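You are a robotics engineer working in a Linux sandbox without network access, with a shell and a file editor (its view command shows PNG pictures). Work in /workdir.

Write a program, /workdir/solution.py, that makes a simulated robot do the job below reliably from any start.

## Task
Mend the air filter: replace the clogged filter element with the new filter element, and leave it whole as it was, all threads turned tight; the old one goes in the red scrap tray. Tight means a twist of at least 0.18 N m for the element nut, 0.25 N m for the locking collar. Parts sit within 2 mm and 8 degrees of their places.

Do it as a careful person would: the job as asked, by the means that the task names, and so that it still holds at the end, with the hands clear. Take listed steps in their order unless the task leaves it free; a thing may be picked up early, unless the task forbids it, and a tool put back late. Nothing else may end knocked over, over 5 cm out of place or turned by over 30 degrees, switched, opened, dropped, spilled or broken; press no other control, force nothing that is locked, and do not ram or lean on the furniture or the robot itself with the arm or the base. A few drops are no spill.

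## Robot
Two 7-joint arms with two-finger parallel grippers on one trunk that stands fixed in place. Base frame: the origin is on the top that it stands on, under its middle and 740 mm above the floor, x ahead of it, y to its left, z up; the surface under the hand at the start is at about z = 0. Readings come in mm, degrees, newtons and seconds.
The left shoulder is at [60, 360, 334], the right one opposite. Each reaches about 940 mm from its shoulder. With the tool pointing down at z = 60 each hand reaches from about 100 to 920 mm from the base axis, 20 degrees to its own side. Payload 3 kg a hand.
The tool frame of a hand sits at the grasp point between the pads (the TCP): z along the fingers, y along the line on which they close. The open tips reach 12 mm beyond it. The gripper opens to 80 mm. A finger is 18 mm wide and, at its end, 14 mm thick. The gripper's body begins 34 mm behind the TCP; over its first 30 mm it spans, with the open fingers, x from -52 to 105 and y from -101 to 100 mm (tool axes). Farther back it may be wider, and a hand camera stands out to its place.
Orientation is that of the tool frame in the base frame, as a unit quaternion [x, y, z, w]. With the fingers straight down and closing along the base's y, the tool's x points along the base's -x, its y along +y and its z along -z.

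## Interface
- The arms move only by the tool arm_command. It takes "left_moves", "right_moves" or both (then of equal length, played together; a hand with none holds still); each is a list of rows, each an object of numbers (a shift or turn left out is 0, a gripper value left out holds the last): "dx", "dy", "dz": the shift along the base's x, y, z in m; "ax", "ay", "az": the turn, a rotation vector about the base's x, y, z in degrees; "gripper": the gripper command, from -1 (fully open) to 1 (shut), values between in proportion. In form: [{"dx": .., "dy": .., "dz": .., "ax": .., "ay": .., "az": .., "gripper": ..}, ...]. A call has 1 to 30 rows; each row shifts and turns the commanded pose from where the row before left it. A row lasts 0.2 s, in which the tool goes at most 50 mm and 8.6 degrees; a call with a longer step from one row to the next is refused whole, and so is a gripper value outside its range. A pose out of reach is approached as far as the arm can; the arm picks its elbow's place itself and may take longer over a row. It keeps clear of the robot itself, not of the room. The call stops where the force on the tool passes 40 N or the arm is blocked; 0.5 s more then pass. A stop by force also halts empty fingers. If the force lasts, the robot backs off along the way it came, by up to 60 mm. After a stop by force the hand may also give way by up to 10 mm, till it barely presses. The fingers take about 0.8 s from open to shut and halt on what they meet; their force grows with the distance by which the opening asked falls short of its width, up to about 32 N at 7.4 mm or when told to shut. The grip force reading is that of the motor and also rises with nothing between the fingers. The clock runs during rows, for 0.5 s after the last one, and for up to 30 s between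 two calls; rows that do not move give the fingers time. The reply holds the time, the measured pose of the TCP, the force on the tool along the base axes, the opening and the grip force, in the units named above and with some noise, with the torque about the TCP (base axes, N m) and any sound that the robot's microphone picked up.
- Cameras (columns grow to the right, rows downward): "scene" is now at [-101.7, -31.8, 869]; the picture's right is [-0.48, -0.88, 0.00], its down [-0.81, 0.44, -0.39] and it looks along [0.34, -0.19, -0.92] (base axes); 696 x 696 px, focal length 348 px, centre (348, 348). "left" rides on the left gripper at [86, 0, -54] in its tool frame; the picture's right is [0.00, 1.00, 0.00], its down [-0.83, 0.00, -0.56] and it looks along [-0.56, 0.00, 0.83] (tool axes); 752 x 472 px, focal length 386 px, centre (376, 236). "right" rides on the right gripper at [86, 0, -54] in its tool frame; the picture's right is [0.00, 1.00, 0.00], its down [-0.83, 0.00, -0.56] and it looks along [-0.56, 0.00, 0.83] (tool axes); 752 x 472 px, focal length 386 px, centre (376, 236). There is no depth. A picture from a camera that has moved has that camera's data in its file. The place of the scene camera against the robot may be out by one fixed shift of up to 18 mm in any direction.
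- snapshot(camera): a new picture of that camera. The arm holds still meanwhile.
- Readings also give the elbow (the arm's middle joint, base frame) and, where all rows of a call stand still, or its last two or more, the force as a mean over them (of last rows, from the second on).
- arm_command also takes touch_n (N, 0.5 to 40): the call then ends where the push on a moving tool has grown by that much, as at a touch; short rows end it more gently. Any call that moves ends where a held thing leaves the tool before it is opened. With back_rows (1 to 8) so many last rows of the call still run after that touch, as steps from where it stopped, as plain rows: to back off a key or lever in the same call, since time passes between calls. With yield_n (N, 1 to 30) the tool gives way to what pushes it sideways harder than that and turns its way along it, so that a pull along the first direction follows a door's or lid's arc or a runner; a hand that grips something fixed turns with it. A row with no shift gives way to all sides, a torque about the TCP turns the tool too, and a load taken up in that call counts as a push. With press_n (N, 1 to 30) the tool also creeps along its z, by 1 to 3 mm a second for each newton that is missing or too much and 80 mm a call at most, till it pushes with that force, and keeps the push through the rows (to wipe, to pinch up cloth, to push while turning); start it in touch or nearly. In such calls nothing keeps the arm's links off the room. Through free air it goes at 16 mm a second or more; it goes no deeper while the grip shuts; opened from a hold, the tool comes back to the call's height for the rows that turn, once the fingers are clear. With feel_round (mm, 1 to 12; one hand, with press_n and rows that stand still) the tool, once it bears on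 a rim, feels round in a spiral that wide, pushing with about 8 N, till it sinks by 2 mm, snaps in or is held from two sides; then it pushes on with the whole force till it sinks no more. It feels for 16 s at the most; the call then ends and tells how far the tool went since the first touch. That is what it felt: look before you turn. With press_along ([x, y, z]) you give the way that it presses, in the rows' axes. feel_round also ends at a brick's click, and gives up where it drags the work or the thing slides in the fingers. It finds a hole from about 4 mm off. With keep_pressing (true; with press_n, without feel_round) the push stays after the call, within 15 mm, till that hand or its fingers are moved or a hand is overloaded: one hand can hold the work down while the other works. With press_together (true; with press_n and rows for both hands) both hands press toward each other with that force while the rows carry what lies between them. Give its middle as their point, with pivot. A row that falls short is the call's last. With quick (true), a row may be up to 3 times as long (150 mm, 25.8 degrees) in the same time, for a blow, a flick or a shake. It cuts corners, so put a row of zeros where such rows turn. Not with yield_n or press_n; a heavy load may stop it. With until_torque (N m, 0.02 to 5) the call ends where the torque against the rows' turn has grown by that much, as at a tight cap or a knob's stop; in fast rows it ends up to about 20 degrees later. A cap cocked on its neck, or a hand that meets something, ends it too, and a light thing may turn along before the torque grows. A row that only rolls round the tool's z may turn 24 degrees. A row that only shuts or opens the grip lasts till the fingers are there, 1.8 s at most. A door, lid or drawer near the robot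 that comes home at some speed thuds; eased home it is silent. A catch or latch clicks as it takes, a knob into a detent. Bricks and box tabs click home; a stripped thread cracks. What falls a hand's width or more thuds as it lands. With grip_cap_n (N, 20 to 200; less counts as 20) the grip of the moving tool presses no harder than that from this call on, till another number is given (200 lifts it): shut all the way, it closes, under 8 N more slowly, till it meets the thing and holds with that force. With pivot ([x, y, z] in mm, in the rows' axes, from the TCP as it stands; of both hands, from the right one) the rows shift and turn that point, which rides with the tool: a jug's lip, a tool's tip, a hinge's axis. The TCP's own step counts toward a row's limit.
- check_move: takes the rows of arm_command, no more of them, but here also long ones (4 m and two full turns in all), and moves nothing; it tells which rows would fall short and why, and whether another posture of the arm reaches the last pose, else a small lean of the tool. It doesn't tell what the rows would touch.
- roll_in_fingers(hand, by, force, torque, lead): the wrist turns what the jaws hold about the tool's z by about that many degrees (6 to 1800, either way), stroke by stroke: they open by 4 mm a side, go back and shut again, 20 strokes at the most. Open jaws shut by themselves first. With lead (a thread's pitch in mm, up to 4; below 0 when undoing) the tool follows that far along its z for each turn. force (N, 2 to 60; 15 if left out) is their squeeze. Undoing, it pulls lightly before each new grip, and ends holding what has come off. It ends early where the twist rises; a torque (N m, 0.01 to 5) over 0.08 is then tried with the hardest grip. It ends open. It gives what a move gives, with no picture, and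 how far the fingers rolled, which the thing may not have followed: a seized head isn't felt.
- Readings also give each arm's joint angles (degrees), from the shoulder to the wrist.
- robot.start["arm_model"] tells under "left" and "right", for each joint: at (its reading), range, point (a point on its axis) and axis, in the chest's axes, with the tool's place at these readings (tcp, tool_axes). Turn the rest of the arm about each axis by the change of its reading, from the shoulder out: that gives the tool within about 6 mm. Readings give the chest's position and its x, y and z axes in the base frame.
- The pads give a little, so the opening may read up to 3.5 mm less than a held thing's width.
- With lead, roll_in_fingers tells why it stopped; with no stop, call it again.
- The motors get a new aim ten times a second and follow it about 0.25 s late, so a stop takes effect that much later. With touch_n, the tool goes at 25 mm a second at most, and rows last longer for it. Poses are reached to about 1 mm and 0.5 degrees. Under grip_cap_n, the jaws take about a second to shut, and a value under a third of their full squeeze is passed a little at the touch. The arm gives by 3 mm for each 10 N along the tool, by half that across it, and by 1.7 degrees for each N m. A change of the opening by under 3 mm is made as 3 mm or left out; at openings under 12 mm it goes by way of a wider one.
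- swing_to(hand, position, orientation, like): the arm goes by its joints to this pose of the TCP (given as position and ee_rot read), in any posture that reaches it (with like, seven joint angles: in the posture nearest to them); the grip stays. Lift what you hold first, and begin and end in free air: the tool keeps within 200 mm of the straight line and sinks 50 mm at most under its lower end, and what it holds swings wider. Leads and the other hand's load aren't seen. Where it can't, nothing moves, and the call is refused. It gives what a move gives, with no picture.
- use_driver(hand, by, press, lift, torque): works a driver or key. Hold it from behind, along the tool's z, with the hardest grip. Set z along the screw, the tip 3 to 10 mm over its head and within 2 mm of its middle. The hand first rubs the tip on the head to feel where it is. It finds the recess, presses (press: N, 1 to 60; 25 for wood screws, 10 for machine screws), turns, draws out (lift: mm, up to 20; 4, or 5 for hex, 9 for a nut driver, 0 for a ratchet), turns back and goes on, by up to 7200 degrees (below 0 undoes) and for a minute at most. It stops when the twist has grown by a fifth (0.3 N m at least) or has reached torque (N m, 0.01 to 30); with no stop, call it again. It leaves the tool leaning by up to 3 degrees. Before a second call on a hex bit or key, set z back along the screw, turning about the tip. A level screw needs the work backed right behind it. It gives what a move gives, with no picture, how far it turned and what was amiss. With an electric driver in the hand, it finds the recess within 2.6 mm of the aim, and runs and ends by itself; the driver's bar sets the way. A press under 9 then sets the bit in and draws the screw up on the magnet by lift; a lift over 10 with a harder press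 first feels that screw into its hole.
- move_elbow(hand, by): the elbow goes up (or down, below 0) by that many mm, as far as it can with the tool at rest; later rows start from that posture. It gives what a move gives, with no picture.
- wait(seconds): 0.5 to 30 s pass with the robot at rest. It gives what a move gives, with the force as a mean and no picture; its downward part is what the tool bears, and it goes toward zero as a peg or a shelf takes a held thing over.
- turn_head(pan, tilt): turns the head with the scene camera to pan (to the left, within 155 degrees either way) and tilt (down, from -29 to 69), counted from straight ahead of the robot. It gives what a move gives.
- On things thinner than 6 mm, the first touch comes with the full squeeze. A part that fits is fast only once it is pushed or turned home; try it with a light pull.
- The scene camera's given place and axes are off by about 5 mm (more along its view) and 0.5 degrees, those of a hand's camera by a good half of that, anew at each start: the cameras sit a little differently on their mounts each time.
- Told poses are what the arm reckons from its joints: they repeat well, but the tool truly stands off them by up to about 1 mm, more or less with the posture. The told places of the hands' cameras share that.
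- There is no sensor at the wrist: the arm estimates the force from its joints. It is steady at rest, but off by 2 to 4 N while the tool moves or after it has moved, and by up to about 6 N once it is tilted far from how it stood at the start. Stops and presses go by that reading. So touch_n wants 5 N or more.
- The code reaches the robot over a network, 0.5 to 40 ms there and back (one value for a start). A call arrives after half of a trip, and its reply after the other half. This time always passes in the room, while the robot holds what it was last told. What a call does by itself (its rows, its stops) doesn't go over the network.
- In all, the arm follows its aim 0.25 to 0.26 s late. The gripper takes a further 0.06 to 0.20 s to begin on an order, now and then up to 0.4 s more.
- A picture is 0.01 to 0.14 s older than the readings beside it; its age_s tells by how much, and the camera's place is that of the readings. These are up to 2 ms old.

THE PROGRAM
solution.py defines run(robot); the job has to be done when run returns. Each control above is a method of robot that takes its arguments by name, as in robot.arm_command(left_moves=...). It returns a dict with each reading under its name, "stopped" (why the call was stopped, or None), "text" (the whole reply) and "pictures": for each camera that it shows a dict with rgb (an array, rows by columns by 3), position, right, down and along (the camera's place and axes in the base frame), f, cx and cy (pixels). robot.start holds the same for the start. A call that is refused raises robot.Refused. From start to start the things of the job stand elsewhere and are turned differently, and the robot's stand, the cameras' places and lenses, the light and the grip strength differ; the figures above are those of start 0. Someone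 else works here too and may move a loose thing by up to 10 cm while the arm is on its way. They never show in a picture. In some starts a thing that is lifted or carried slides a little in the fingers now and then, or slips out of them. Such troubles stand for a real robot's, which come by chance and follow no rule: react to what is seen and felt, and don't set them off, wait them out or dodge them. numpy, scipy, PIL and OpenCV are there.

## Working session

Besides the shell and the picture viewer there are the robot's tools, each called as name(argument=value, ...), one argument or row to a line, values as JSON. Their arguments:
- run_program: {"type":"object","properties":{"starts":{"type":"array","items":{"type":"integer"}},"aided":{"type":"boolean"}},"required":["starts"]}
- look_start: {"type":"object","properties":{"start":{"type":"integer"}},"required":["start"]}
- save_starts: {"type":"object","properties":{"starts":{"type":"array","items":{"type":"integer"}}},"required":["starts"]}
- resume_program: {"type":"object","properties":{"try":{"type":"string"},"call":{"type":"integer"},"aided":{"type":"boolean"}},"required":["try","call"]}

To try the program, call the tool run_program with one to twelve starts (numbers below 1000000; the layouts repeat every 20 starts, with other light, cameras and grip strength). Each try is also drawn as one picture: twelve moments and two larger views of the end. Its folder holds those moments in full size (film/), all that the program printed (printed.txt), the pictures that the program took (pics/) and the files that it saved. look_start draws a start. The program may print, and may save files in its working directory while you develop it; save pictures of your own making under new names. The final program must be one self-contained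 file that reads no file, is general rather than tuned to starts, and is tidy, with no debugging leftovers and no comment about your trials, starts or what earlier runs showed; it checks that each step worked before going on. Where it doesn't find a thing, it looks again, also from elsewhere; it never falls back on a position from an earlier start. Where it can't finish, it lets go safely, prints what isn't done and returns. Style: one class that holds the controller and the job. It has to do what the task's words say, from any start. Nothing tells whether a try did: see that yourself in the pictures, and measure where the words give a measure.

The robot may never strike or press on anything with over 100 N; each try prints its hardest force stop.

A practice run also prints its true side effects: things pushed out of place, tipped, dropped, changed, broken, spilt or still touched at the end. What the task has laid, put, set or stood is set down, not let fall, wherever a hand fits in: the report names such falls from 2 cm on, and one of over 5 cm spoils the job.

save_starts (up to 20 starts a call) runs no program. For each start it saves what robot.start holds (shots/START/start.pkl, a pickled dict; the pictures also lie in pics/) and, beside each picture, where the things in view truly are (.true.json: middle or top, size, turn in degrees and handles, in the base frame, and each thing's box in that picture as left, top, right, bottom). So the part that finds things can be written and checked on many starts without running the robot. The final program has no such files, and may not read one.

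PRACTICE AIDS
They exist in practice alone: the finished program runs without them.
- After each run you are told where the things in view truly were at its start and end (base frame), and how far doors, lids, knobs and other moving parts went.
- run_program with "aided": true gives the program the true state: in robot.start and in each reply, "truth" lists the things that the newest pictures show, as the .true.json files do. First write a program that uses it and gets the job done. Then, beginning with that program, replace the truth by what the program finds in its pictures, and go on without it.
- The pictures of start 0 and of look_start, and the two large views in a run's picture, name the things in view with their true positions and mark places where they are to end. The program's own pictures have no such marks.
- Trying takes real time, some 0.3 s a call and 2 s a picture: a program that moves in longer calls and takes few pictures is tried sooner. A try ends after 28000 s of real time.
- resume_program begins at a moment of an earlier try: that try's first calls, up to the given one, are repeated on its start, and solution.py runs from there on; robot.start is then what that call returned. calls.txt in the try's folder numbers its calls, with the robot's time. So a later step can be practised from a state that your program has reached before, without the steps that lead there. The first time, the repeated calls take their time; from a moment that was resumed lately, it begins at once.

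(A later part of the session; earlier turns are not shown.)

```bash
cd /workdir && ls && ls dev && wc -l dev/core.py && ls runs | tail -20
```

```text
__pycache__
dev
pics
runs
shots
solution.py
start0
__pycache__
base.py
colstat.py
core.py
core_v1.py
core_v2.py
core_v3.py
core_v4.py
core_v5.py
core_v6.py
core_v7.py
debug.py
drawarm.py
ed.py
exp.py
f.sh
fake.py
kin.py
maps.py
mk.sh
mont.py
ortho.py
sheet.py
x1.py
x2.py
x3.py
x4.py
x5.py
x6.py
1314 dev/core.py
062_start1210
062_start1231
063_start1126
063_start1147
063_start1189
063_start182
064_start1147
065_start1147
066_start143
066_start144
066_start145
066_start146
066_start148
066_start149
066_start150
066_start151
066_start152
066_start153
066_start154
066_start155
```

```bash
cd /workdir && sed -n 1,480p dev/core.py
```

```text
"""Mend the air filter: swap the clogged element for the new one and close the filter again.

Lengths are in mm and angles in degrees. A pose is [x, y, z, yaw, roll, tilt] of a TCP. With all
three angles 0 the fingers point down and the hand's camera is on the robot's side; tilt lifts the
camera's side of the hand. The place of a part is the middle of its underside.
"""
from collections import namedtuple

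import cv2
import numpy as np
from scipy.optimize import least_squares
from scipy.spatial.transform import Rotation

UP = np.array([0.0, 0.0, 1.0])
SIDE = {'left': 1, 'right': -1}
OTHER = {'left': 'right', 'right': 'left'}

# seat: height of the underside in the filter; grip: TCP over the underside; squeeze: grip force;
# mark: radius, bottom and top of the coloured cylinder by which the cameras know the part.
Part = namedtuple('Part', 'colour mark radius height seat grip width squeeze')
PARTS = {
    'bowl': Part('brass', (5.4, 99.3, 109), 30, 109, 56, 97.5, 38, 200),  # with guard and collar
    'nut': Part('brass', (12.5, 5, 15), 13, 15, 122, 14.7, 24.4, 200),
    'baffle': Part('blue', (15.2, 0, 7.6), 15.5, 8, 114, 13.2, 29.6, 200),
    'seal': Part('red', (12, 0, 8), 12, 8, 106, 13.4, 21.5, 20),
    'old element': Part('brown', (11.8, 0, 36), 12, 36, 70, 30, 23, 200),
    'new element': Part('white', (11.8, 0, 36), 12, 36, 70, 30, 23, 200),
}
HOUSING = ((62, 0, 11), (40, 11, 44), (26, 44, 56), (17, 56, 70), (4, 70, 128))  # radius, bottom, top
STUD_TOP = 128
TRAY_FLOOR, TRAY_RIM = 4, 22

# grip: height of the TCP on it when tight; length: degrees from tight to free; tight: the least twist
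# in N m; stop: the twist that ends a stroke; firm: the twist that ends the last, slow turn.
Thread = namedtuple('Thread', 'width grip pitch length tight stop firm')
THREADS = {'collar': Thread(58, 61, 1.5, 1080, 0.25, 0.5, 0.7),
           'nut': Thread(24.4, 136.7, 1.25, 1520, 0.18, 0.28, 0.45)}
NUT_SWING = 240
COLLAR_TILT = 79
LEAFLET_SLOPE = np.radians(55)

# Boxes in the tool frame (lowest corner, highest corner): palm, body, camera and wrist.
HAND = (((-35, -101, -44), (32, 101, -34)), ((-52, -101, -110), (32, 101, -42)),
        ((32, -45, -80), (105, 45, -34)), ((-50, -50, -280), (50, 50, -110)))
CAMERA = np.array([86.0, 0.0, -54.0])
FOLDED = 305  # with the wrist nearer than this to the shoulder, the elbow has to swing aside
FINGER_ROW = 325  # the fingers fill a hand's picture from this row down

CELL = 4
GRID = np.stack(np.meshgrid(np.arange(-60, 700, CELL), np.arange(-520, 520, CELL), 0.0,
                            indexing='ij'), -1)[:, :, 0]

View = namedtuple('View', 'eye axes focal centre charts')


def pose(point, yaw=0.0, tilt=0.0):
    return np.array([*point, yaw, 0.0, tilt], float)


def raised(p, by):
    return p + np.array([0, 0, by, 0, 0, 0])[:len(p)]


def at_height(p, z):
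    return raised(p, z - p[2])


def attitude(poses):
    return Rotation.from_euler('ZXY', np.asarray(poses)[..., 3:] + [0, 0, 180], degrees=True)


def wrist(poses):
    return np.asarray(poses)[..., :3] - attitude(poses).apply([0, 0, 207])


def shoulder(hand):
    return np.array([60.0, 360 * SIDE[hand], 334])


def heading(azimuth):
    angle = np.radians(azimuth)
    return np.stack([np.cos(angle), np.sin(angle), 0 * angle], -1)


def apart(a, b):
    """Distance as seen from above."""
    return np.linalg.norm(np.asarray(a)[..., :2] - np.asarray(b)[..., :2], axis=-1)


def ramp(values, low, high):
    return np.clip((values - low) / (high - low), 0, 1)


def disc(radius):
    return cv2.getStructuringElement(cv2.MORPH_ELLIPSE, (2 * int(radius) + 1,) * 2)


def cylinder(base, radius, bottom, top, axis=UP, rings=2, count=32):
    """Points on rings round a cylinder."""
    across = np.cross(axis, [1, 0, 0] if abs(axis[0]) < 0.7 else [0, 1, 0])
    across /= np.linalg.norm(across)
    ring = radius * heading(np.arange(count) * 360 / count) @ [across, np.cross(axis, across), axis]
    return np.vstack([base + ring + along * axis for along in np.linspace(bottom, top, rings)])


def project(view, points):
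    local = (points - view.eye) @ view.axes.T
    return view.centre + view.focal * local[..., :2] / np.maximum(local[..., 2:], 5)


def ground(view, pixels, z):
    """Where the rays through these pixels come down to the height z."""
    flat = (pixels - view.centre) / view.focal
    rays = np.concatenate([flat, np.ones_like(flat[..., :1])], -1) @ view.axes
    return view.eye + rays * (z - view.eye[2]) / np.minimum(rays[..., 2:], -0.02)


def outline(view, points):
    return cv2.convexHull(project(view, points).astype(np.float32))[:, 0]


def sample(view, colour, points):
    """How much of the colour the picture shows at these points; nan outside it."""
    pixels = project(view, points).astype(np.float32).reshape(len(points), -1, 2)
    values = cv2.remap(view.charts[colour], pixels, None, cv2.INTER_NEAREST, borderValue=np.nan)
    return values.reshape(points.shape[:-1])


def blobs(mask):
    return cv2.findContours(mask.astype(np.uint8), cv2.RETR_EXTERNAL, cv2.CHAIN_APPROX_NONE)[0]


def filled(outlines, shape):
    return cv2.drawContours(np.zeros(shape, np.float32), outlines, -1, 1, cv2.FILLED)


def with_glare(chart, glare):
    """Add the glaring patches that lie on things of this colour."""
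    both = cv2.morphologyEx((glare | (chart > 0.5)).astype(np.uint8), cv2.MORPH_CLOSE, disc(2))
    labels = cv2.connectedComponents(both)[1]
    shares = np.bincount(labels.ravel(), chart.ravel()) / np.bincount(labels.ravel())
    return np.maximum(chart, glare & (shares > 0.2)[labels])


class FilterMender:
    def __init__(self, robot):
        self.robot = robot
        self.readings = robot.start
        self.aim = {hand: np.zeros(6) for hand in SIDE}
        for hand in SIDE:
            self.aim[hand] = self.measured(hand)
        self.hand = 'left'                    # the hand at work; the other one rests
        self.held = None
        self.level = 0.0                      # tilt of the hand at which the held part is upright
        self.mount = {hand: np.zeros(6) for hand in SIDE}  # corrections of the cameras' places
        self.wood = {}                        # the bench's hue in each camera
        self.axes = {}                        # foot of the filter's axis, as each hand finds it
        self.fitted = ['old element', 'seal', 'baffle', 'nut', 'bowl']
        self.places = {}                      # loose parts
        self.parked = {}                      # where they were set down
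        self.awkward = []                     # places where a part could not be taken
        self.tray = None                      # corners of the tray's rim
        self.free = None                      # mm to the nearest thing, for each cell of the bench
        self.fixtures = np.zeros((0, 3))      # points on the leaflet and on other work
        self.leaflet = None
        self.wall = 630                       # x of the wall behind the bench
        self.bowl_turn = 0.0
        self.undone = {'collar': 0, 'nut': 0}  # degrees from tight
        self.loose = set()                    # threads that were felt to be free
        self.missed = []                      # grasps that failed
        self.retries = 20

    # ------------------------------------------------------------------ motion

    def call(self, tool, **arguments):
        self.readings = getattr(self.robot, tool)(**arguments)
        return self.readings

    def command(self, rows, **options):
        return self.call('arm_command', **{self.hand + '_moves': rows}, **options)

    def measured(self, hand=None):
        """The pose as read; its yaw counts the whole turns of the wrist."""
        hand = hand or self.hand
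        point = self.readings[hand + '_position']
        turn = Rotation.from_quat(self.readings[hand + '_ee_rot'])
        yaw, roll, tilt = (turn * Rotation.from_euler('y', 180, degrees=True)).as_euler('ZXY', degrees=True)
        near = self.aim[hand][3]
        if tilt < 60:
            near = self.middle_yaw(point, hand) + SIDE[hand] * (self.readings[hand + '_joint angles'][6] + 45)
        return np.array([*point, yaw + 360 * round((near - yaw) / 360), roll, tilt])

    def middle_yaw(self, point, hand=None):
        """The yaw at which the wrist has the most room both ways."""
        x, y = point[:2] - shoulder(hand or self.hand)[:2]
        return np.degrees(np.arctan2(y, x)) - 45 * SIDE[hand or self.hand]

    def rows(self, way, step, turn):
        """The way as rows for the arm, each no longer than step and turn."""
        poses = [self.aim[self.hand]]
        for goal in way:
            change = goal - poses[-1]
            count = np.ceil(max(np.linalg.norm(change[:3]) / step, np.linalg.norm(change[3:]) / turn) - 1e-3)
            poses.extend(np.linspace(poses[-1], goal, int(count) + 1)[1:])
        if len(poses) == 1:
            return [{}]
        turns = attitude(poses)
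        steps = np.hstack([np.diff(poses, axis=0)[:, :3] / 1000,
                           (turns[1:] * turns[:-1].inv()).as_rotvec(degrees=True)])
        return [dict(zip(('dx', 'dy', 'dz', 'ax', 'ay', 'az'), map(float, row))) for row in steps]

    def move(self, *way, step=45, turn=8.2, **options):
        """Follow the way; tells whether the hand came to its end."""
        rows = self.rows(way, step, turn)
        arrived = True
        while rows and arrived:
            reply = self.command(rows[:30], **options)
            arrived = not reply['stopped'] and 'out of reach' not in reply['text']
            rows = rows[30:]
        self.aim[self.hand] = way[-1].copy()
        error = np.abs(self.measured() - way[-1]).max()
        if error > 2.5 or not arrived:
            self.aim[self.hand] = self.measured()
        return arrived and error < 8

    def go(self, *way, **options):
        if not self.move(*way, **options):
            reason = (self.readings['stopped'] or 'it fell short').split(';')[0]
            raise RuntimeError('the %s hand did not get through (%s)' % (self.hand, reason))

    def settle(self, goal):
        """Go to a pose in free air and take out what the arm is off by."""
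        self.go(goal)
        for _ in range(4):
            error = self.measured() - goal
            if np.linalg.norm(error[:2]) < 0.5 and np.abs(error[2:]).max() < 0.9:
                break
            self.aim[self.hand] = self.measured()
            self.go(goal)

    def reachable(self, *way):
        """Whether the arm can follow the way, and keeps off the walls behind and right of the bench."""
        wrists = wrist(np.linspace([self.aim[self.hand], *way[:-1]], way, 5)[1:].reshape(-1, 6))
        if wrists[:, 0].max() > self.wall - 110 or self.hand == 'right' and self.elbow_out(wrists).max() > 60:
            return False
        rows = self.rows(way, 600, 40)
        try:
            return 'fall short' not in self.robot.check_move(**{self.hand + '_moves': rows})['text']
        except self.robot.Refused:
            return False

    def elbow_out(self, wrists):
        """How far the elbow stands out beside the shoulder with the wrist at these points."""
        x, y, z = (wrists - shoulder(self.hand)).T
        ahead = np.hypot(x, y) - 88
        span = np.hypot(ahead, z)
        bend = np.arccos(np.clip((span ** 2 + 326 ** 2 - 393 ** 2) / (2 * 326 * span), -1, 1))
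        return SIDE[self.hand] * 326 * np.cos(bend + np.arctan2(z, ahead)) * y / np.hypot(x, y)

    def grip(self, width, **options):
        self.command([{'gripper': float(1 - width / 40)}], **options)
        return self.readings[self.hand + '_grip_width']

    def route(self, goal):
        """Up and across to above the goal, at a height where hand and load clear all things."""
        lowest = 145 + (PARTS[self.held].grip if self.held else 20) + 40 * ('bowl' in self.fitted)
        start = self.aim[self.hand]
        for height in np.arange(lowest, 340, 25):
            way = [at_height(start, max(start[2], height)), at_height(goal, max(goal[2], height))]
            if all(self.clearance(step, 80, self.fixtures) > 30 for step in np.linspace(*way, 10)):
                break
        return way

    def raise_elbow(self):
        """Keep the elbow on top, away from walls and leaflet."""
        if self.readings[self.hand + '_elbow'][2] < 565:
            self.call('move_elbow', hand=self.hand, by=150)

    def swing(self, goal):
        """Go to a pose in free air by the joints, into the posture with the elbow on top."""
        side = SIDE[self.hand]
        inward = -side * self.middle_yaw(goal) - 45
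        self.call('swing_to', hand=self.hand, position=goal[:3].tolist(),
                  orientation=attitude(goal).as_quat().tolist(),
                  like=[float(inward), -15, 0, 125, 0, 60, float(inward + side * goal[3])])
        self.aim[self.hand] = self.measured()

    def come_clear(self):
        """Rise from wherever the hand has stopped; an arm that has wound itself up is swung free."""
        here = self.aim[self.hand] = self.measured()
        self.move(at_height(here, max(here[2], 290)), step=15)
        home = pose([380, 60 * SIDE[self.hand], 380], -43 * SIDE[self.hand])
        if not self.reachable(home):
            self.swing(home)

    def use(self, hand):
        """Put the other hand away and work with this one; both go in a wide arc round their shoulders."""
        self.hand = OTHER[hand]
        here, rest = self.aim[self.hand], pose([480, 360 * SIDE[self.hand], 600])
        if np.abs(here - rest).max() > 10:
            inside = here[0] < 400 and here[1] * SIDE[self.hand] < 250
            bend = [pose([450, 140 * SIDE[self.hand], 430])] if inside else []
            self.go(at_height(here, max(here[2], 290)), *bend, rest)
        self.hand = hand
        if self.aim[hand][2] > 580:
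            self.go(pose([450, 140 * SIDE[hand], 430]))

    # ------------------------------------------------------------------ vision

    def snapshot(self):
        """A picture of the working hand's camera, as charts of colours that are judged against the bench's."""
        picture = self.robot.snapshot(camera=self.hand)['pictures'][self.hand]
        axes = np.array([picture['right'], picture['down'], picture['along']], float)
        view = View(np.array(picture['position'], float), axes, picture['f'],
                    np.array([picture['cx'], picture['cy']]) - 0.5, {})
        logs = np.log(cv2.GaussianBlur(picture['rgb'].astype(np.float32), (0, 0), 0.8) + 6)
        tones = np.dstack([logs[..., 0] - logs[..., 1], logs[..., 1] - logs[..., 2], logs.mean(2)])
        few = tones[:320:4, ::4].reshape(-1, 3)
        if self.hand not in self.wood:
            self.wood[self.hand] = np.median(few[few[:, 1] > np.percentile(few[:, 1], 40)], axis=0)
        wood = self.wood[self.hand]
        for _ in range(2):
            like = few[apart(few, wood) < 0.06]
            wood = np.median(like, axis=0) if len(like) > 500 else wood
        warm, yellow, light = np.moveaxis(tones - wood, 2, 0)
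        grey = -warm - yellow
        red, blue, dark = ramp(warm, 0.35, 0.55), ramp(grey, 0.65, 0.95), ramp(-light, 0.55, 0.85)
        paint = red * ramp(-yellow, -0.2, -0.1)
        rusty = np.maximum(ramp(warm, 0.04, 0.09), filled(blobs(paint > 0.5), paint.shape))
        view.charts.update(
            red=paint, blue=blue,
            brass=with_glare(ramp(yellow, 0.12, 0.3) * (1 - red), picture['rgb'][..., :2].min(2) > 225),
            white=ramp(grey, 0.11, 0.22) * (1 - blue) * (1 - dark),
            black=ramp(grey, 0.05, 0.15) * (1 - blue) * dark,
            brown=rusty * (1 - red) * ramp(-light, 0.1, 0.35) * ramp(-yellow, -0.3, -0.2),
            wood=ramp(-np.hypot(warm, 0.8 * yellow), -0.12, -0.07) * ramp(light, -1.1, -0.8))
        return self.corrected(view, self.mount[self.hand])

    @staticmethod
    def corrected(view, mount):
        return view._replace(eye=view.eye + mount[:3] @ view.axes,
                             axes=Rotation.from_rotvec(mount[3:], degrees=True).as_matrix() @ view.axes)

    def match(self, view, name, place, reach, axis=UP):
        """Slide the part's outline over its colour; gives the best place and how well it fits."""
        radius, bottom, top = PARTS[name].mark
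        chart = view.charts[PARTS[name].colour]
        quality = 0.0
        for limit in (reach, min(reach, 3)):
            middle = place + axis * (bottom + top) / 2
            depth = (middle - view.eye) @ view.axes[2]
            pixel = project(view, middle)
            if depth < 50 or np.any(np.abs(pixel - view.centre) > view.centre):
                return place, 0.0
            edge = outline(view, cylinder(place, radius, bottom, top, axis))
            band, pad = max(2, round(2 * view.focal / depth)), int(limit * view.focal / depth) + 2
            corner = np.floor(edge.min(0)) - band - 1
            size = (edge.max(0) - corner + band + 3).astype(int)
            shape = np.zeros(4 * size[::-1], np.uint8)
            cv2.fillConvexPoly(shape, np.round(4 * (edge - corner) + 1.5).astype(np.int32), 255)
            shape = cv2.resize(shape, size, interpolation=cv2.INTER_AREA).astype(np.float32)
            inner, outer = shape - cv2.erode(shape, disc(band)), cv2.dilate(shape, disc(band)) - shape
            patch = cv2.warpAffine(chart, np.c_[np.eye(2), pad - corner], size + 2 * pad)
            score = cv2.matchTemplate(patch, inner / inner.sum() - outer / outer.sum(), cv2.TM_CCORR)
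            _, quality, _, (u, v) = cv2.minMaxLoc(score[1:-1, 1:-1])
            shift = np.array([u + 1.0 - pad, v + 1.0 - pad])
            for i, (a, b, c) in enumerate((score[v + 1, u:u + 3], score[v:v + 3, u + 1])):
                shift[i] += np.clip((c - a) / (2 * max(2 * b - a - c, 1e-6)), -0.5, 0.5)
            place = place + ground(view, pixel + shift, middle[2]) - middle
        return place, quality

    def spot(self, view, name, least=0.4):
        """Places on the bench where the picture shows this part, the best fit first."""
        part = PARTS[name]
        radius, bottom, top = part.mark
        mask = cv2.morphologyEx(view.charts[part.colour], cv2.MORPH_CLOSE, disc(1)) > 0.5
        found = []
        for blob in blobs(mask):
            hull = cv2.convexHull(blob)
            area = cv2.contourArea(hull)
            if area < 25:
                continue
            middle = ground(view, (hull[:, 0].min(0) + hull[:, 0].max(0)) / 2, (bottom + top) / 2)
            place = at_height(middle, 0)
            if not self.open_bench(view, name, middle):
                continue
            if 0.3 < area / cv2.contourArea(outline(view, cylinder(place, *part.mark))) < 2.5:
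                place, quality = self.match(view, name, place, 10)
                if quality > least and (name != 'bowl' or self.shows_collar(view, place)):
                    found.append((place, quality))
        return sorted(found, key=lambda entry: -entry[1])

    def open_bench(self, view, name, point):
        """Whether the point lies on the bench and is seen beside the things that might mislead."""
        if not (-50 < point[0] < 680 and -500 < point[1] < self.axis[1] + 300):
            return False
        if name != 'bowl' and np.any(apart(self.fixtures[self.fixtures[:, 2] > 30], point) < 15):
            return False
        covers = [cylinder(self.axis, 40, 11, 44)] if name != 'bowl' else []
        covers += [cylinder(place, PARTS[other].radius, 0, PARTS[other].height)
                   for other, place in self.others(name).items() if PARTS[other].colour == PARTS[name].colour]
        if self.leaflet is not None and name != 'bowl':
            covers.append(self.leaflet[self.leaflet[:, 2] < view.eye[2] - 20])
        pixel = tuple(map(float, project(view, point)))
        return all(cv2.pointPolygonTest(outline(view, cover), pixel, False) < 0 for cover in covers)

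    @staticmethod
    def shows_collar(view, place):
        ring = cylinder(place, 28.5, 8, 15)
        near = ring[(ring - place)[:, :2] @ (view.eye - place)[:2] > 0]
        return np.nan_to_num(sample(view, 'black', near)).mean() > 0.35

    def spot_on_stud(self, view, name):
        """Middles of the part's mark, wherever the picture may show it on the stud or cocked on its tip."""
        part = PARTS[name]
        middle = np.mean(part.mark[1:])
        heights = np.arange(part.seat, STUD_TOP + 5, 6)
        place, quality = max((self.match(view, name, raised(self.axis, z), 4) for z in heights),
                             key=lambda entry: entry[1])
        if quality > 0.35:
            yield raised(place, middle)
        for blob in blobs(view.charts[part.colour] > 0.5):
            if cv2.contourArea(blob) > 25:
                pixel = (blob[:, 0].min(0) + blob[:, 0].max(0)) / 2
                ray = np.array([ground(view, pixel, z + middle) for z in heights])
                if apart(ray, self.axis).min() < 16:
                    yield ray[apart(ray, self.axis).argmin()]

    def spot_toppled(self, view):
        """Knob and axis of the bowl, wherever the picture shows it lying on its side."""
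        ways = heading(np.arange(0, 360, 2))

        def share(colour, knob, alongs, acrosses, up):
            points = [knob - along * ways + across * np.cross(UP, ways) + up * UP
                      for along in alongs for across in acrosses]
            return np.mean(sample(view, colour, np.array(points)) > 0.3, axis=0)
        for blob in blobs(view.charts['brass'] > 0.5):
            knob = ground(view, blob[:, 0].mean(0), 21)
            if cv2.contourArea(blob) > 20 and self.open_bench(view, 'bowl', knob):
                score = (share('wood', knob, (35, 55, 75), (-38, -30, 30, 38), 5)
                         - share('wood', knob, (35, 55, 75), (-20, -10, 0, 10, 20), 5))
                score *= share('black', knob, (89, 96), (-16, -8, 0, 8, 16), 34) > 0.35
                if score.max() > 0.5:
                    way = (score > 0.85 * score.max()) @ ways
                    yield knob, way / np.linalg.norm(way) - 0.08 * UP

    def spot_tray(self, view):
        """Note the tray's rim if the picture shows all of it."""
        for blob in blobs(cv2.morphologyEx(view.charts['red'], cv2.MORPH_CLOSE, disc(2)) > 0.4):
            if self.held == 'seal' and blob[:, 0, 1].max() > FINGER_ROW:
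                continue
            rim = ground(view, blob[:, 0].astype(float), TRAY_RIM - 6)
            box = cv2.minAreaRect(rim[:, :2].astype(np.float32))
            if 88 < min(box[1]) and max(box[1]) < 135 and box[0][0] > -50:
                self.tray = np.c_[cv2.boxPoints(box), np.full(4, TRAY_RIM)]
                return True
        return False

    @staticmethod
    def in_tray(view, place):
        """Whether the picture shows the tray's red all round this place."""
        return np.nanmean(sample(view, 'red', cylinder(at_height(place[:3], TRAY_FLOOR), 19, 0, 0)) > 0.2) > 0.6

    def seated(self, view, name):
        """Whether the picture shows the part in its place in the filter."""
        lift = self.undone[name] / 360 * THREADS[name].pitch if name == 'nut' else 0
        place, quality = self.match(view, name, raised(self.seat(name), lift), 8)
        return quality > 0.25 and apart(place, self.axis) < 5

    def look(self):
        """Take a picture and bring the places of the loose things up to date."""
        view = self.snapshot()
        seen = ['tray'] if self.spot_tray(view) else []
        for name in PARTS:
            if name in self.fitted or name == self.held:
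                continue
            last = self.places.get(name)
            found = self.spot(view, name)
            if last is not None:
                place, quality = self.match(view, name, last, 6)
```

```bash
cd /workdir && sed -n 480,900p dev/core.py
```

```text
                place, quality = self.match(view, name, last, 6)
                found = [(place, quality)] if quality > 0.4 else [f for f in found if apart(f[0], last) < 140]
            if found:
                self.places[name] = found[0][0]
                seen.append(name)
        return view, seen

    # ------------------------------------------------------------------ the bench

    @property
    def axis(self):
        return self.axes.get(self.hand, self.axes['left'])

    def seat(self, name):
        return raised(self.axis, PARTS[name].seat)

    def others(self, name):
        """Places of all parts but this one and the one in the hand."""
        places = {**self.places, **{other: self.seat(other) for other in self.fitted}}
        return {other: place for other, place in places.items() if other not in (name, self.held)}

    @staticmethod
    def viewpoint(eye, yaw, tilt):
        """The pose that puts the hand's camera at this point."""
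        return pose(eye - attitude(pose(eye, yaw, tilt)).apply(CAMERA), yaw, tilt)

    def survey(self):
        """Look over the bench from above, and find the filter, the tray and the new element."""
        for self.hand in SIDE:
            if abs(self.readings[self.hand + '_joint angles'][2]) > 15:
                self.swing(self.aim[self.hand])
        self.use('left')
        self.grip(80)
        seen, wood, red = (np.zeros(GRID.shape[:2], bool) for _ in range(3))
        for x, y, far_tilt in ((240, 0, 34), (260, 200, 30), (300, -130, 30)):
            views = []
            for tilt in (far_tilt, 8):
                self.go(self.viewpoint(np.array([x, y, 520.0]), 0, tilt))
                view = self.snapshot()
                clear = project(view, GRID)[..., 1] < FINGER_ROW
                shown = sample(view, 'wood', GRID)
                seen |= clear & ~np.isnan(shown)
                wood |= clear & (shown > 0.5)
                red |= clear & (sample(view, 'red', GRID) > 0.3)
                self.spot_tray(view)
                views.append(view)
            things = seen & ~wood & ~red
            if self.find_filter(things, wood | red):
                break
        else:
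            raise RuntimeError('the filter was not found')
        self.map_bench(things, wood)
        for view in views:
            for place, _ in self.spot(self.corrected(view, self.mount['left']), 'new element')[:1]:
                self.places.setdefault('new element', place)
        if self.tray is None:
            self.find_tray()
        if 'new element' not in self.places:
            self.places['new element'] = at_height(self.search('new element')[0], 0)

    def find_filter(self, things, bare):
        """Try the islands of the filter's size, until one shows the bowl's brass knob."""
        def share(mask, kernel):
            return cv2.filter2D(mask.astype(np.float32), -1, kernel / kernel.sum(), borderType=cv2.BORDER_CONSTANT)
        ring = disc(95 / CELL) - np.pad(disc(75 / CELL), 95 // CELL - 75 // CELL)
        score = share(things, disc(40 / CELL)) * share(bare, ring)
        while score.max() > 0.55:
            guess = GRID.reshape(-1, 3)[score.argmax()]
            score[apart(GRID, guess) < 80] = 0
            if not self.reachable(pose(raised(guess, 260))):
                continue
            self.go(pose(raised(guess, 350)), pose(raised(guess, 260)) - [40, 0, 0, 0, 0, 0])
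            view = self.snapshot()
            place, quality = self.match(view, 'bowl', raised(guess, PARTS['bowl'].seat), 35)
            if quality > 0.3 and self.shows_collar(view, raised(place, -6)):
                self.calibrate(at_height(place, 0))
                return True
        return False

    def calibrate(self, guess):
        """See the knob from several sides: that gives the filter's axis and the camera's true place."""
        middle = PARTS['bowl'].seat + np.mean(PARTS['bowl'].mark[1:])
        self.mount[self.hand] = np.zeros(6)
        views, pixels = [], []
        for yaw, height, back in ((0, 290, 50), (0, 197, 0), (-88, 197, 0), (-176, 197, 0), (-176, 290, 50)):
            yaw *= SIDE[self.hand]
            goal = pose(raised(guess, height) - back * heading(yaw), yaw)
            if not self.reachable(goal):
                continue
            self.go(goal)
            view = self.snapshot()
            place, quality = self.match(view, 'bowl', raised(guess, PARTS['bowl'].seat), 16)
            if quality > 0.3:
                views.append(view)
                pixels.append(project(view, at_height(place, middle)))

        def errors(values):
            knob = np.array([*values[6:], middle])
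            misses = [project(self.corrected(v, values[:6]), knob) - p for v, p in zip(views, pixels)]
            return np.concatenate([*misses, values[:3] / 3, values[3:6] / 0.3])
        if len(views) < 3:
            raise RuntimeError('the knob of the bowl was not seen well')
        values = least_squares(errors, np.r_[np.zeros(6), guess[:2]], loss='soft_l1').x
        self.mount[self.hand] = values[:6]
        self.axes[self.hand] = np.array([*values[6:], 0.0])

    def map_bench(self, things, wood):
        """Note where the bench is bare, where the leaflet leans and where other work stands."""
        bare = cv2.morphologyEx(wood.astype(np.uint8), cv2.MORPH_CLOSE, disc(1))
        self.free = CELL * cv2.distanceTransform(np.pad(bare, 1), cv2.DIST_L2, 5)[1:-1, 1:-1]
        self.wall = GRID[self.free > 20][:, 0].max(initial=self.wall - 20) + 20
        things = things & (apart(GRID, self.axis) > 85) & (GRID[..., 0] > 170)
        things = cv2.morphologyEx(things.astype(np.uint8), cv2.MORPH_OPEN, disc(22 / CELL))
        points = [np.zeros((0, 3))]
        for blob in blobs(things):
            edge = GRID[blob[:, 0, 1], blob[:, 0, 0]]
            normals = heading(np.arange(-35, 35.1, 0.5))
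            depths = normals @ edge.T
            touching = depths < depths.min(1, keepdims=True) + 6
            best = touching.sum(1).argmax()
            normal, foot = normals[best], edge[touching[best]]
            along = np.cross(UP, normal)
            if np.ptp(foot @ along) > 280:
                slope = normal * np.cos(LEAFLET_SLOPE) + UP * np.sin(LEAFLET_SLOPE)
                self.leaflet = np.array([np.mean(foot @ normal) * normal + s * along + t * slope
                                         for t in np.arange(0, 340, 15)
                                         for s in np.arange(min(foot @ along) - 12, max(foot @ along) + 22, 15)])
                points.append(self.leaflet)
            else:
                points.extend(edge[::3] + z * UP for z in (10, 40, 70, 100))
        self.fixtures = np.vstack(points)

    def sweep(self, centre):
        """Pictures of the bench from many sides, beginning round this point."""
        spots = sorted(((x, y) for x in (120, 270, 420) for y in (-220, -70, 80, 230)),
                       key=lambda spot: apart(spot, centre))
        looks = [(centre, yaw) for yaw in (0, -90, -180)] + [(spot, yaw) for yaw in (0, -150) for spot in spots]
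        for spot, yaw in looks:
            yaw *= SIDE[self.hand]
            way = self.route(pose(np.array([spot[0], spot[1], 310]) - 50 * heading(yaw), yaw))
            if self.reachable(*way):
                self.go(*way)
                yield self.look()[0]

    def find_tray(self):
        if not any(map(self.spot_tray, self.sweep(self.axis))):
            raise RuntimeError('the tray was not found')

    def obstacles(self, name=None, housing=True):
        """Points on all things but the named part."""
        solids = [(self.axis, *size) for size in HOUSING] if housing else []
        for other, place in self.others(name).items():
            if other == 'bowl' and (housing or other not in self.fitted):
                solids += [(place, 30, 0, 17), (place, 24, 17, 84), (place, 19, 84, 107)]
            elif other not in self.fitted or housing:
                solids.append((place, PARTS[other].radius, 0, PARTS[other].height))
        points = [cylinder(*solid, rings=2 + int(solid[3] - solid[2]) // 15, count=8 + int(solid[1]) // 2)
                  for solid in solids]
        if self.tray is not None:
            points.append(np.linspace(self.tray, np.roll(self.tray, 1, 0), 10).reshape(-1, 3))
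        return np.vstack([self.fixtures, *points])

    def clearance(self, goal, opening, points):
        """The least room between the points and the hand at this pose, with wrist and forearm."""
        points = points[apart(points, goal) < 460]
        local = (points - goal[:3]) @ attitude(goal).as_matrix()
        fingers = ((-10, -opening / 2 - 20, -34), (10, opening / 2 + 20, 12))
        room = 100.0
        for low, high in (fingers, *HAND):
            outside = np.maximum(low - local, local - high)
            gaps = np.linalg.norm(np.maximum(outside, 0), axis=1) + np.minimum(outside.max(1), 0)
            room = gaps.min(initial=room)
        if goal[5] > 60:
            bulge = -90 * SIDE[self.hand]
            balls = goal[:3] + attitude(goal).apply([(60, 0, -207), (86, bulge, -207), (190, 0.8 * bulge, -235)])
        else:
            back = at_height(shoulder(self.hand) - wrist(goal), 0)
            back /= np.linalg.norm(back)
            balls = wrist(goal) + np.array([(0, 0, 0), (88, -90, 0), (88, 0, 0), (88, 90, 0), (190, -70, 30),
                                            (190, 70, 30)]) @ [back, np.cross(UP, back), UP]
        return (np.linalg.norm(points[:, None] - balls, axis=2) - 78).min(initial=room)

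    def postures(self, name, point, tilt, yaws=None, prefer=None):
        """Poses for the TCP at this point that leave the hand room, with their rank, the best first."""
        middle = self.middle_yaw(point)
        prefer = (self.aim[self.hand][3] + middle) / 2 if prefer is None else prefer
        points = self.obstacles(name, housing=apart(point, self.axis) > 5)
        ranked = []
        for yaw in middle + np.arange(-150, 151, 15) if yaws is None else yaws:
            goal = pose(point, yaw, tilt)
            room = self.clearance(goal, PARTS[name].width + 22, points)
            if room > 0:
                misses = sum(np.abs(goal - missed).max() < 25 for missed in self.missed)
                folded = apart(wrist(goal), shoulder(self.hand)) < FOLDED
                ranked.append((min(room, 20) - abs(yaw - prefer) / 30 - 6 * misses - 12 * folded, goal))
        return sorted(ranked, key=lambda entry: -entry[0])

    def first_reachable(self, ranked):
        """The best pose that the arm reaches, with a little to spare downward and toward the trunk."""
        for _, goal in ranked:
            spare = goal - np.r_[12 * goal[:2] / np.hypot(*goal[:2]), 8, 0, 0, 0]
            if self.reachable(*self.route(goal), raised(goal, 30), raised(goal, -8), spare):
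                return goal
        return None

    def room(self, name, points):
        """How far the part, standing at these points, would keep off the other parts and the tray."""
        gaps = [apart(points, place) - PARTS[other].radius for other, place in self.others(name).items()]
        return np.min([*gaps, apart(points, self.tray.mean(0)) - 70], axis=0) - PARTS[name].radius

    def parking(self, name):
        """Bare places where the part can stand out of the way and be taken again, the best first."""
        cells = GRID[::4, ::4].reshape(-1, 3)
        free = self.free[::4, ::4].ravel() - PARTS[name].radius
        wide = name == 'bowl' or self.held == name and abs(self.level) > 15
        spare = [free - 25, apart(cells, self.axis) - (150 if wide else 115),
                 apart(cells, self.tray.mean(0)) - (170 if wide else 115), cells[:, 0] - 180]
        spare += [apart(cells, place) - (140 if wide or other == 'bowl' else 62)
                  for other, place in self.others(name).items() if other not in self.fitted]
        cost = apart(cells, self.axis) - 4 * np.minimum(np.min(spare, axis=0), 0)
        usable = ((free > 12) & (self.room(name, cells) > 20) & (apart(cells, self.axis) > 100)
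                  & (cells[:, 0] > 150) & (apart(cells, shoulder('left')) > FOLDED + 8))
        chosen = []
        for cell in cells[usable][np.argsort(cost[usable])]:
            if len(chosen) < 40 and all(apart(cell, other) > 35 for other in chosen + self.awkward):
                chosen.append(cell)
        return chosen

    def release_pose(self, name, goal, tilt, yaw):
        """Where the TCP sets the part down in the filter, in the tray or on the bench."""
        part = PARTS[name]
        yaws = [yaw - self.bowl_turn] if name == 'bowl' and goal == 'filter' else None
        if goal == 'filter':
            places = [self.seat(name)]
        elif goal == 'tray':
            middle = at_height(self.tray.mean(0), TRAY_FLOOR)
            places = [middle] + [at_height(middle + 0.4 * (corner - middle), TRAY_FLOOR) for corner in self.tray]
        else:
            places = self.parking(name)
        for place in places:
            ranked = self.postures(name, raised(place, part.grip), tilt, yaws, yaw if name == 'bowl' else None)
            found = self.first_reachable([entry for entry in ranked if goal != 'bench' or entry[0] > 8])
            if found is not None:
                return found
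        return None

    def plan(self, name, goal):
        """Choose the hand and the grasp with which the part can be both taken and set down."""
        for hand in SIDE:
            self.use(hand)
            place = self.seat(name) if name in self.fitted else self.places[name]
            point = raised(place, PARTS[name].grip)
            prefer = self.middle_yaw(point) - NUT_SWING / 2 if name == 'nut' and name in self.fitted else None
            options = []
            for tilt in (0, -14, 14, -27, 27) if 'element' in name else (0,):
                options.append(self.postures(name, point, tilt, prefer=prefer))
            for least in (5, -100):
                for ranked in options:
                    for entry in [entry for entry in ranked if entry[0] > least]:
                        grasp = self.first_reachable([entry])
                        if grasp is None:
                            continue
                        if self.release_pose(name, goal, grasp[5], grasp[3]) is not None:
                            return grasp
                        if name != 'bowl':
                            break
        if name in self.parked:
            self.awkward.append(self.parked.pop(name))
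        raise RuntimeError('no hand can bring the %s to the %s' % (name, goal))

    # ------------------------------------------------------------------ handling

    def lookout(self, goal):
        """Go above the goal, a little back from it so that the camera sees it at a slant, and look."""
        above = self.route(goal)[1]
        eye = above[:3] + attitude(goal).apply(CAMERA)
        slant = (24 if self.held else 32) - min(goal[5], 0)
        back = np.clip(eye[2] * np.tan(np.radians(slant)) - apart(eye, goal), 0, 130)
        for share in (1, 0.5, 0):
            way = self.route(above - np.r_[share * back * heading(goal[3]), 0, 0, 0])
            if apart(wrist(way[1]), shoulder(self.hand)) > FOLDED and self.reachable(*way, above):
                break
        self.go(*way)
        self.raise_elbow()
        return self.look()

    def still_open(self, name, goal):
        """Whether the hand can get to this pose, as things and the arm now stand."""
        return self.first_reachable(self.postures(name, goal[:3], goal[5], [goal[3]])) is not None

    def approach(self, name, goal):
        """Bring the open hand just over the part, following it if it has been moved; gives the grasp."""
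        part = PARTS[name]
        for _ in range(6):
            grasp = self.plan(name, goal)
            self.missed.append(grasp)
            hover = raised(grasp, part.height - part.grip + 28)
            self.grip(part.width + 22)
            if name in self.fitted:
                self.go(*self.route(grasp))
                self.settle(at_height(hover, max(hover[2], STUD_TOP + 20)))
                return grasp
            self.lookout(grasp)
            if apart(self.places[name], grasp) > 12 or not self.still_open(name, grasp):
                continue
            self.go(*self.route(grasp), hover)
            if name not in self.look()[1]:
                raise RuntimeError('the %s is not where it was' % name)
            if apart(self.places[name], grasp) < 12:
                grasp[:2] = hover[:2] = self.places[name][:2]
                if self.reachable(hover, grasp):
                    self.settle(hover)
                    return grasp
        raise RuntimeError('the hand did not get to the %s' % name)

    def holds(self, name):
        """Whether the fingers stand as far apart as the part is wide."""
        return abs(self.readings[self.hand + '_grip_width'] - PARTS[name].width) < (6 if name == 'seal' else 3.5)

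    def check_hold(self, name):
        if not self.holds(name):
            raise RuntimeError('the %s slipped out of the fingers' % name)

    def take(self, name, grasp):
        """Close on the part and lift it clear."""
        part = PARTS[name]
        if not self.move(grasp, step=5, touch_n=8) and self.measured()[2] > grasp[2] + 3:
            raise RuntimeError('the fingers did not get down to the %s' % name)
        if name == 'nut' and name in self.fitted:
            self.undo(name, *self.nut_arc())
        else:
            self.grip(0, grip_cap_n=part.squeeze)
        if not self.holds(name):
            raise RuntimeError('the fingers did not close on the %s' % name)
        self.missed.clear()
        self.held, self.level = name, grasp[5]
        here = self.aim[self.hand]
        if name in self.fitted:
            if name == 'bowl' and not all(self.comes_up() or self.comes_up() for _ in range(4)):
                self.loose.clear()
                raise RuntimeError('the collar still holds the bowl')
            self.check_hold(name)
            self.go(at_height(here, STUD_TOP + part.grip + (22 if name == 'bowl' else 6)), step=5, touch_n=15)
            self.loose.clear()
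            self.fitted.remove(name)
        else:
            self.go(raised(here, 20), step=10)
        self.places[name] = at_height(here[:3], 0)

    def let_go(self):
        """Open the fingers and rise clear of what they held."""
        part = PARTS[self.held]
        self.grip(part.width + 20)
        self.held = None
        here = self.aim[self.hand]
        self.go(raised(here, part.height - part.grip + 28), step=15)

    def set_down(self, name, goal):
        """Stand the held part on the bench or in the tray."""
        yaw = self.aim[self.hand][3]
        for _ in range(5):
            self.check_hold(name)
            release = self.release_pose(name, goal, self.level, yaw)
            if release is None:
                raise RuntimeError('no place was found for the %s' % name)
            view, _ = self.lookout(release)
            if goal == 'tray':
                if not self.in_tray(view, release):
                    self.find_tray()
                    continue
                clear = cv2.pointPolygonTest(self.tray[:, :2].astype(np.float32), tuple(release[:2]), True) > 24
            else:
                clear = self.room(name, release) > 10
            if clear and self.still_open(name, release):
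                break
        else:
            raise RuntimeError('no place stayed free for the %s' % name)
        self.go(*self.route(release), raised(release, 22), step=35)
        for _ in range(3):
            if self.holds(name) and self.measured()[2] > release[2] + 2.5:
                self.move(raised(release, -6), step=2, touch_n=6)
        if not self.holds(name) or self.measured()[2] > release[2] + 18:
            raise RuntimeError('the %s did not come down on the %s' % (name, goal))
        if name == 'bowl':
            self.bowl_turn += release[3] - yaw
        self.places[name] = self.parked[name] = raised(release[:3], -PARTS[name].grip)
        self.let_go()

    def fit(self, name):
        """Slide the held part down over the stud onto its seat."""
        part = PARTS[name]
        yaw = self.aim[self.hand][3]
        release = self.release_pose(name, 'filter', self.level, yaw)
        if release is None:
            raise RuntimeError('the %s cannot be brought over the filter' % name)
        if name == 'nut':
            release = self.astride(name, self.nut_arc()[1], THREADS[name].length)
        self.go(*self.route(release))
        self.settle(at_height(release, STUD_TOP + part.grip + (24 if name == 'bowl' else 10)))
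        self.move(raised(release, -6), step=2.5, touch_n=7)
        for _ in range(2):
            if name != 'nut' and self.holds(name) and self.measured()[2] > release[2] + 2.5:
                self.command([{}, {}], press_n=8, feel_round=5, press_along=[0, 0, -1])
                self.aim[self.hand] = self.measured()
        if not self.holds(name) or self.measured()[2] > release[2] + 9:
            raise RuntimeError('the %s did not go down over the stud' % name)
        if name == 'nut':
            self.start_nut()
        if name == 'bowl':
            self.bowl_turn += release[3] - yaw
        self.let_go()
        if not self.seated(self.snapshot(), name):
            raise RuntimeError('the %s does not sit in its place' % name)
        self.fitted.append(name)
        del self.places[name]

    def persist(self, work, remedy=lambda: None):
        """Do the work; after a mishap, free the hand, apply the remedy and do it again."""
        failed = False
        while True:
            try:
```

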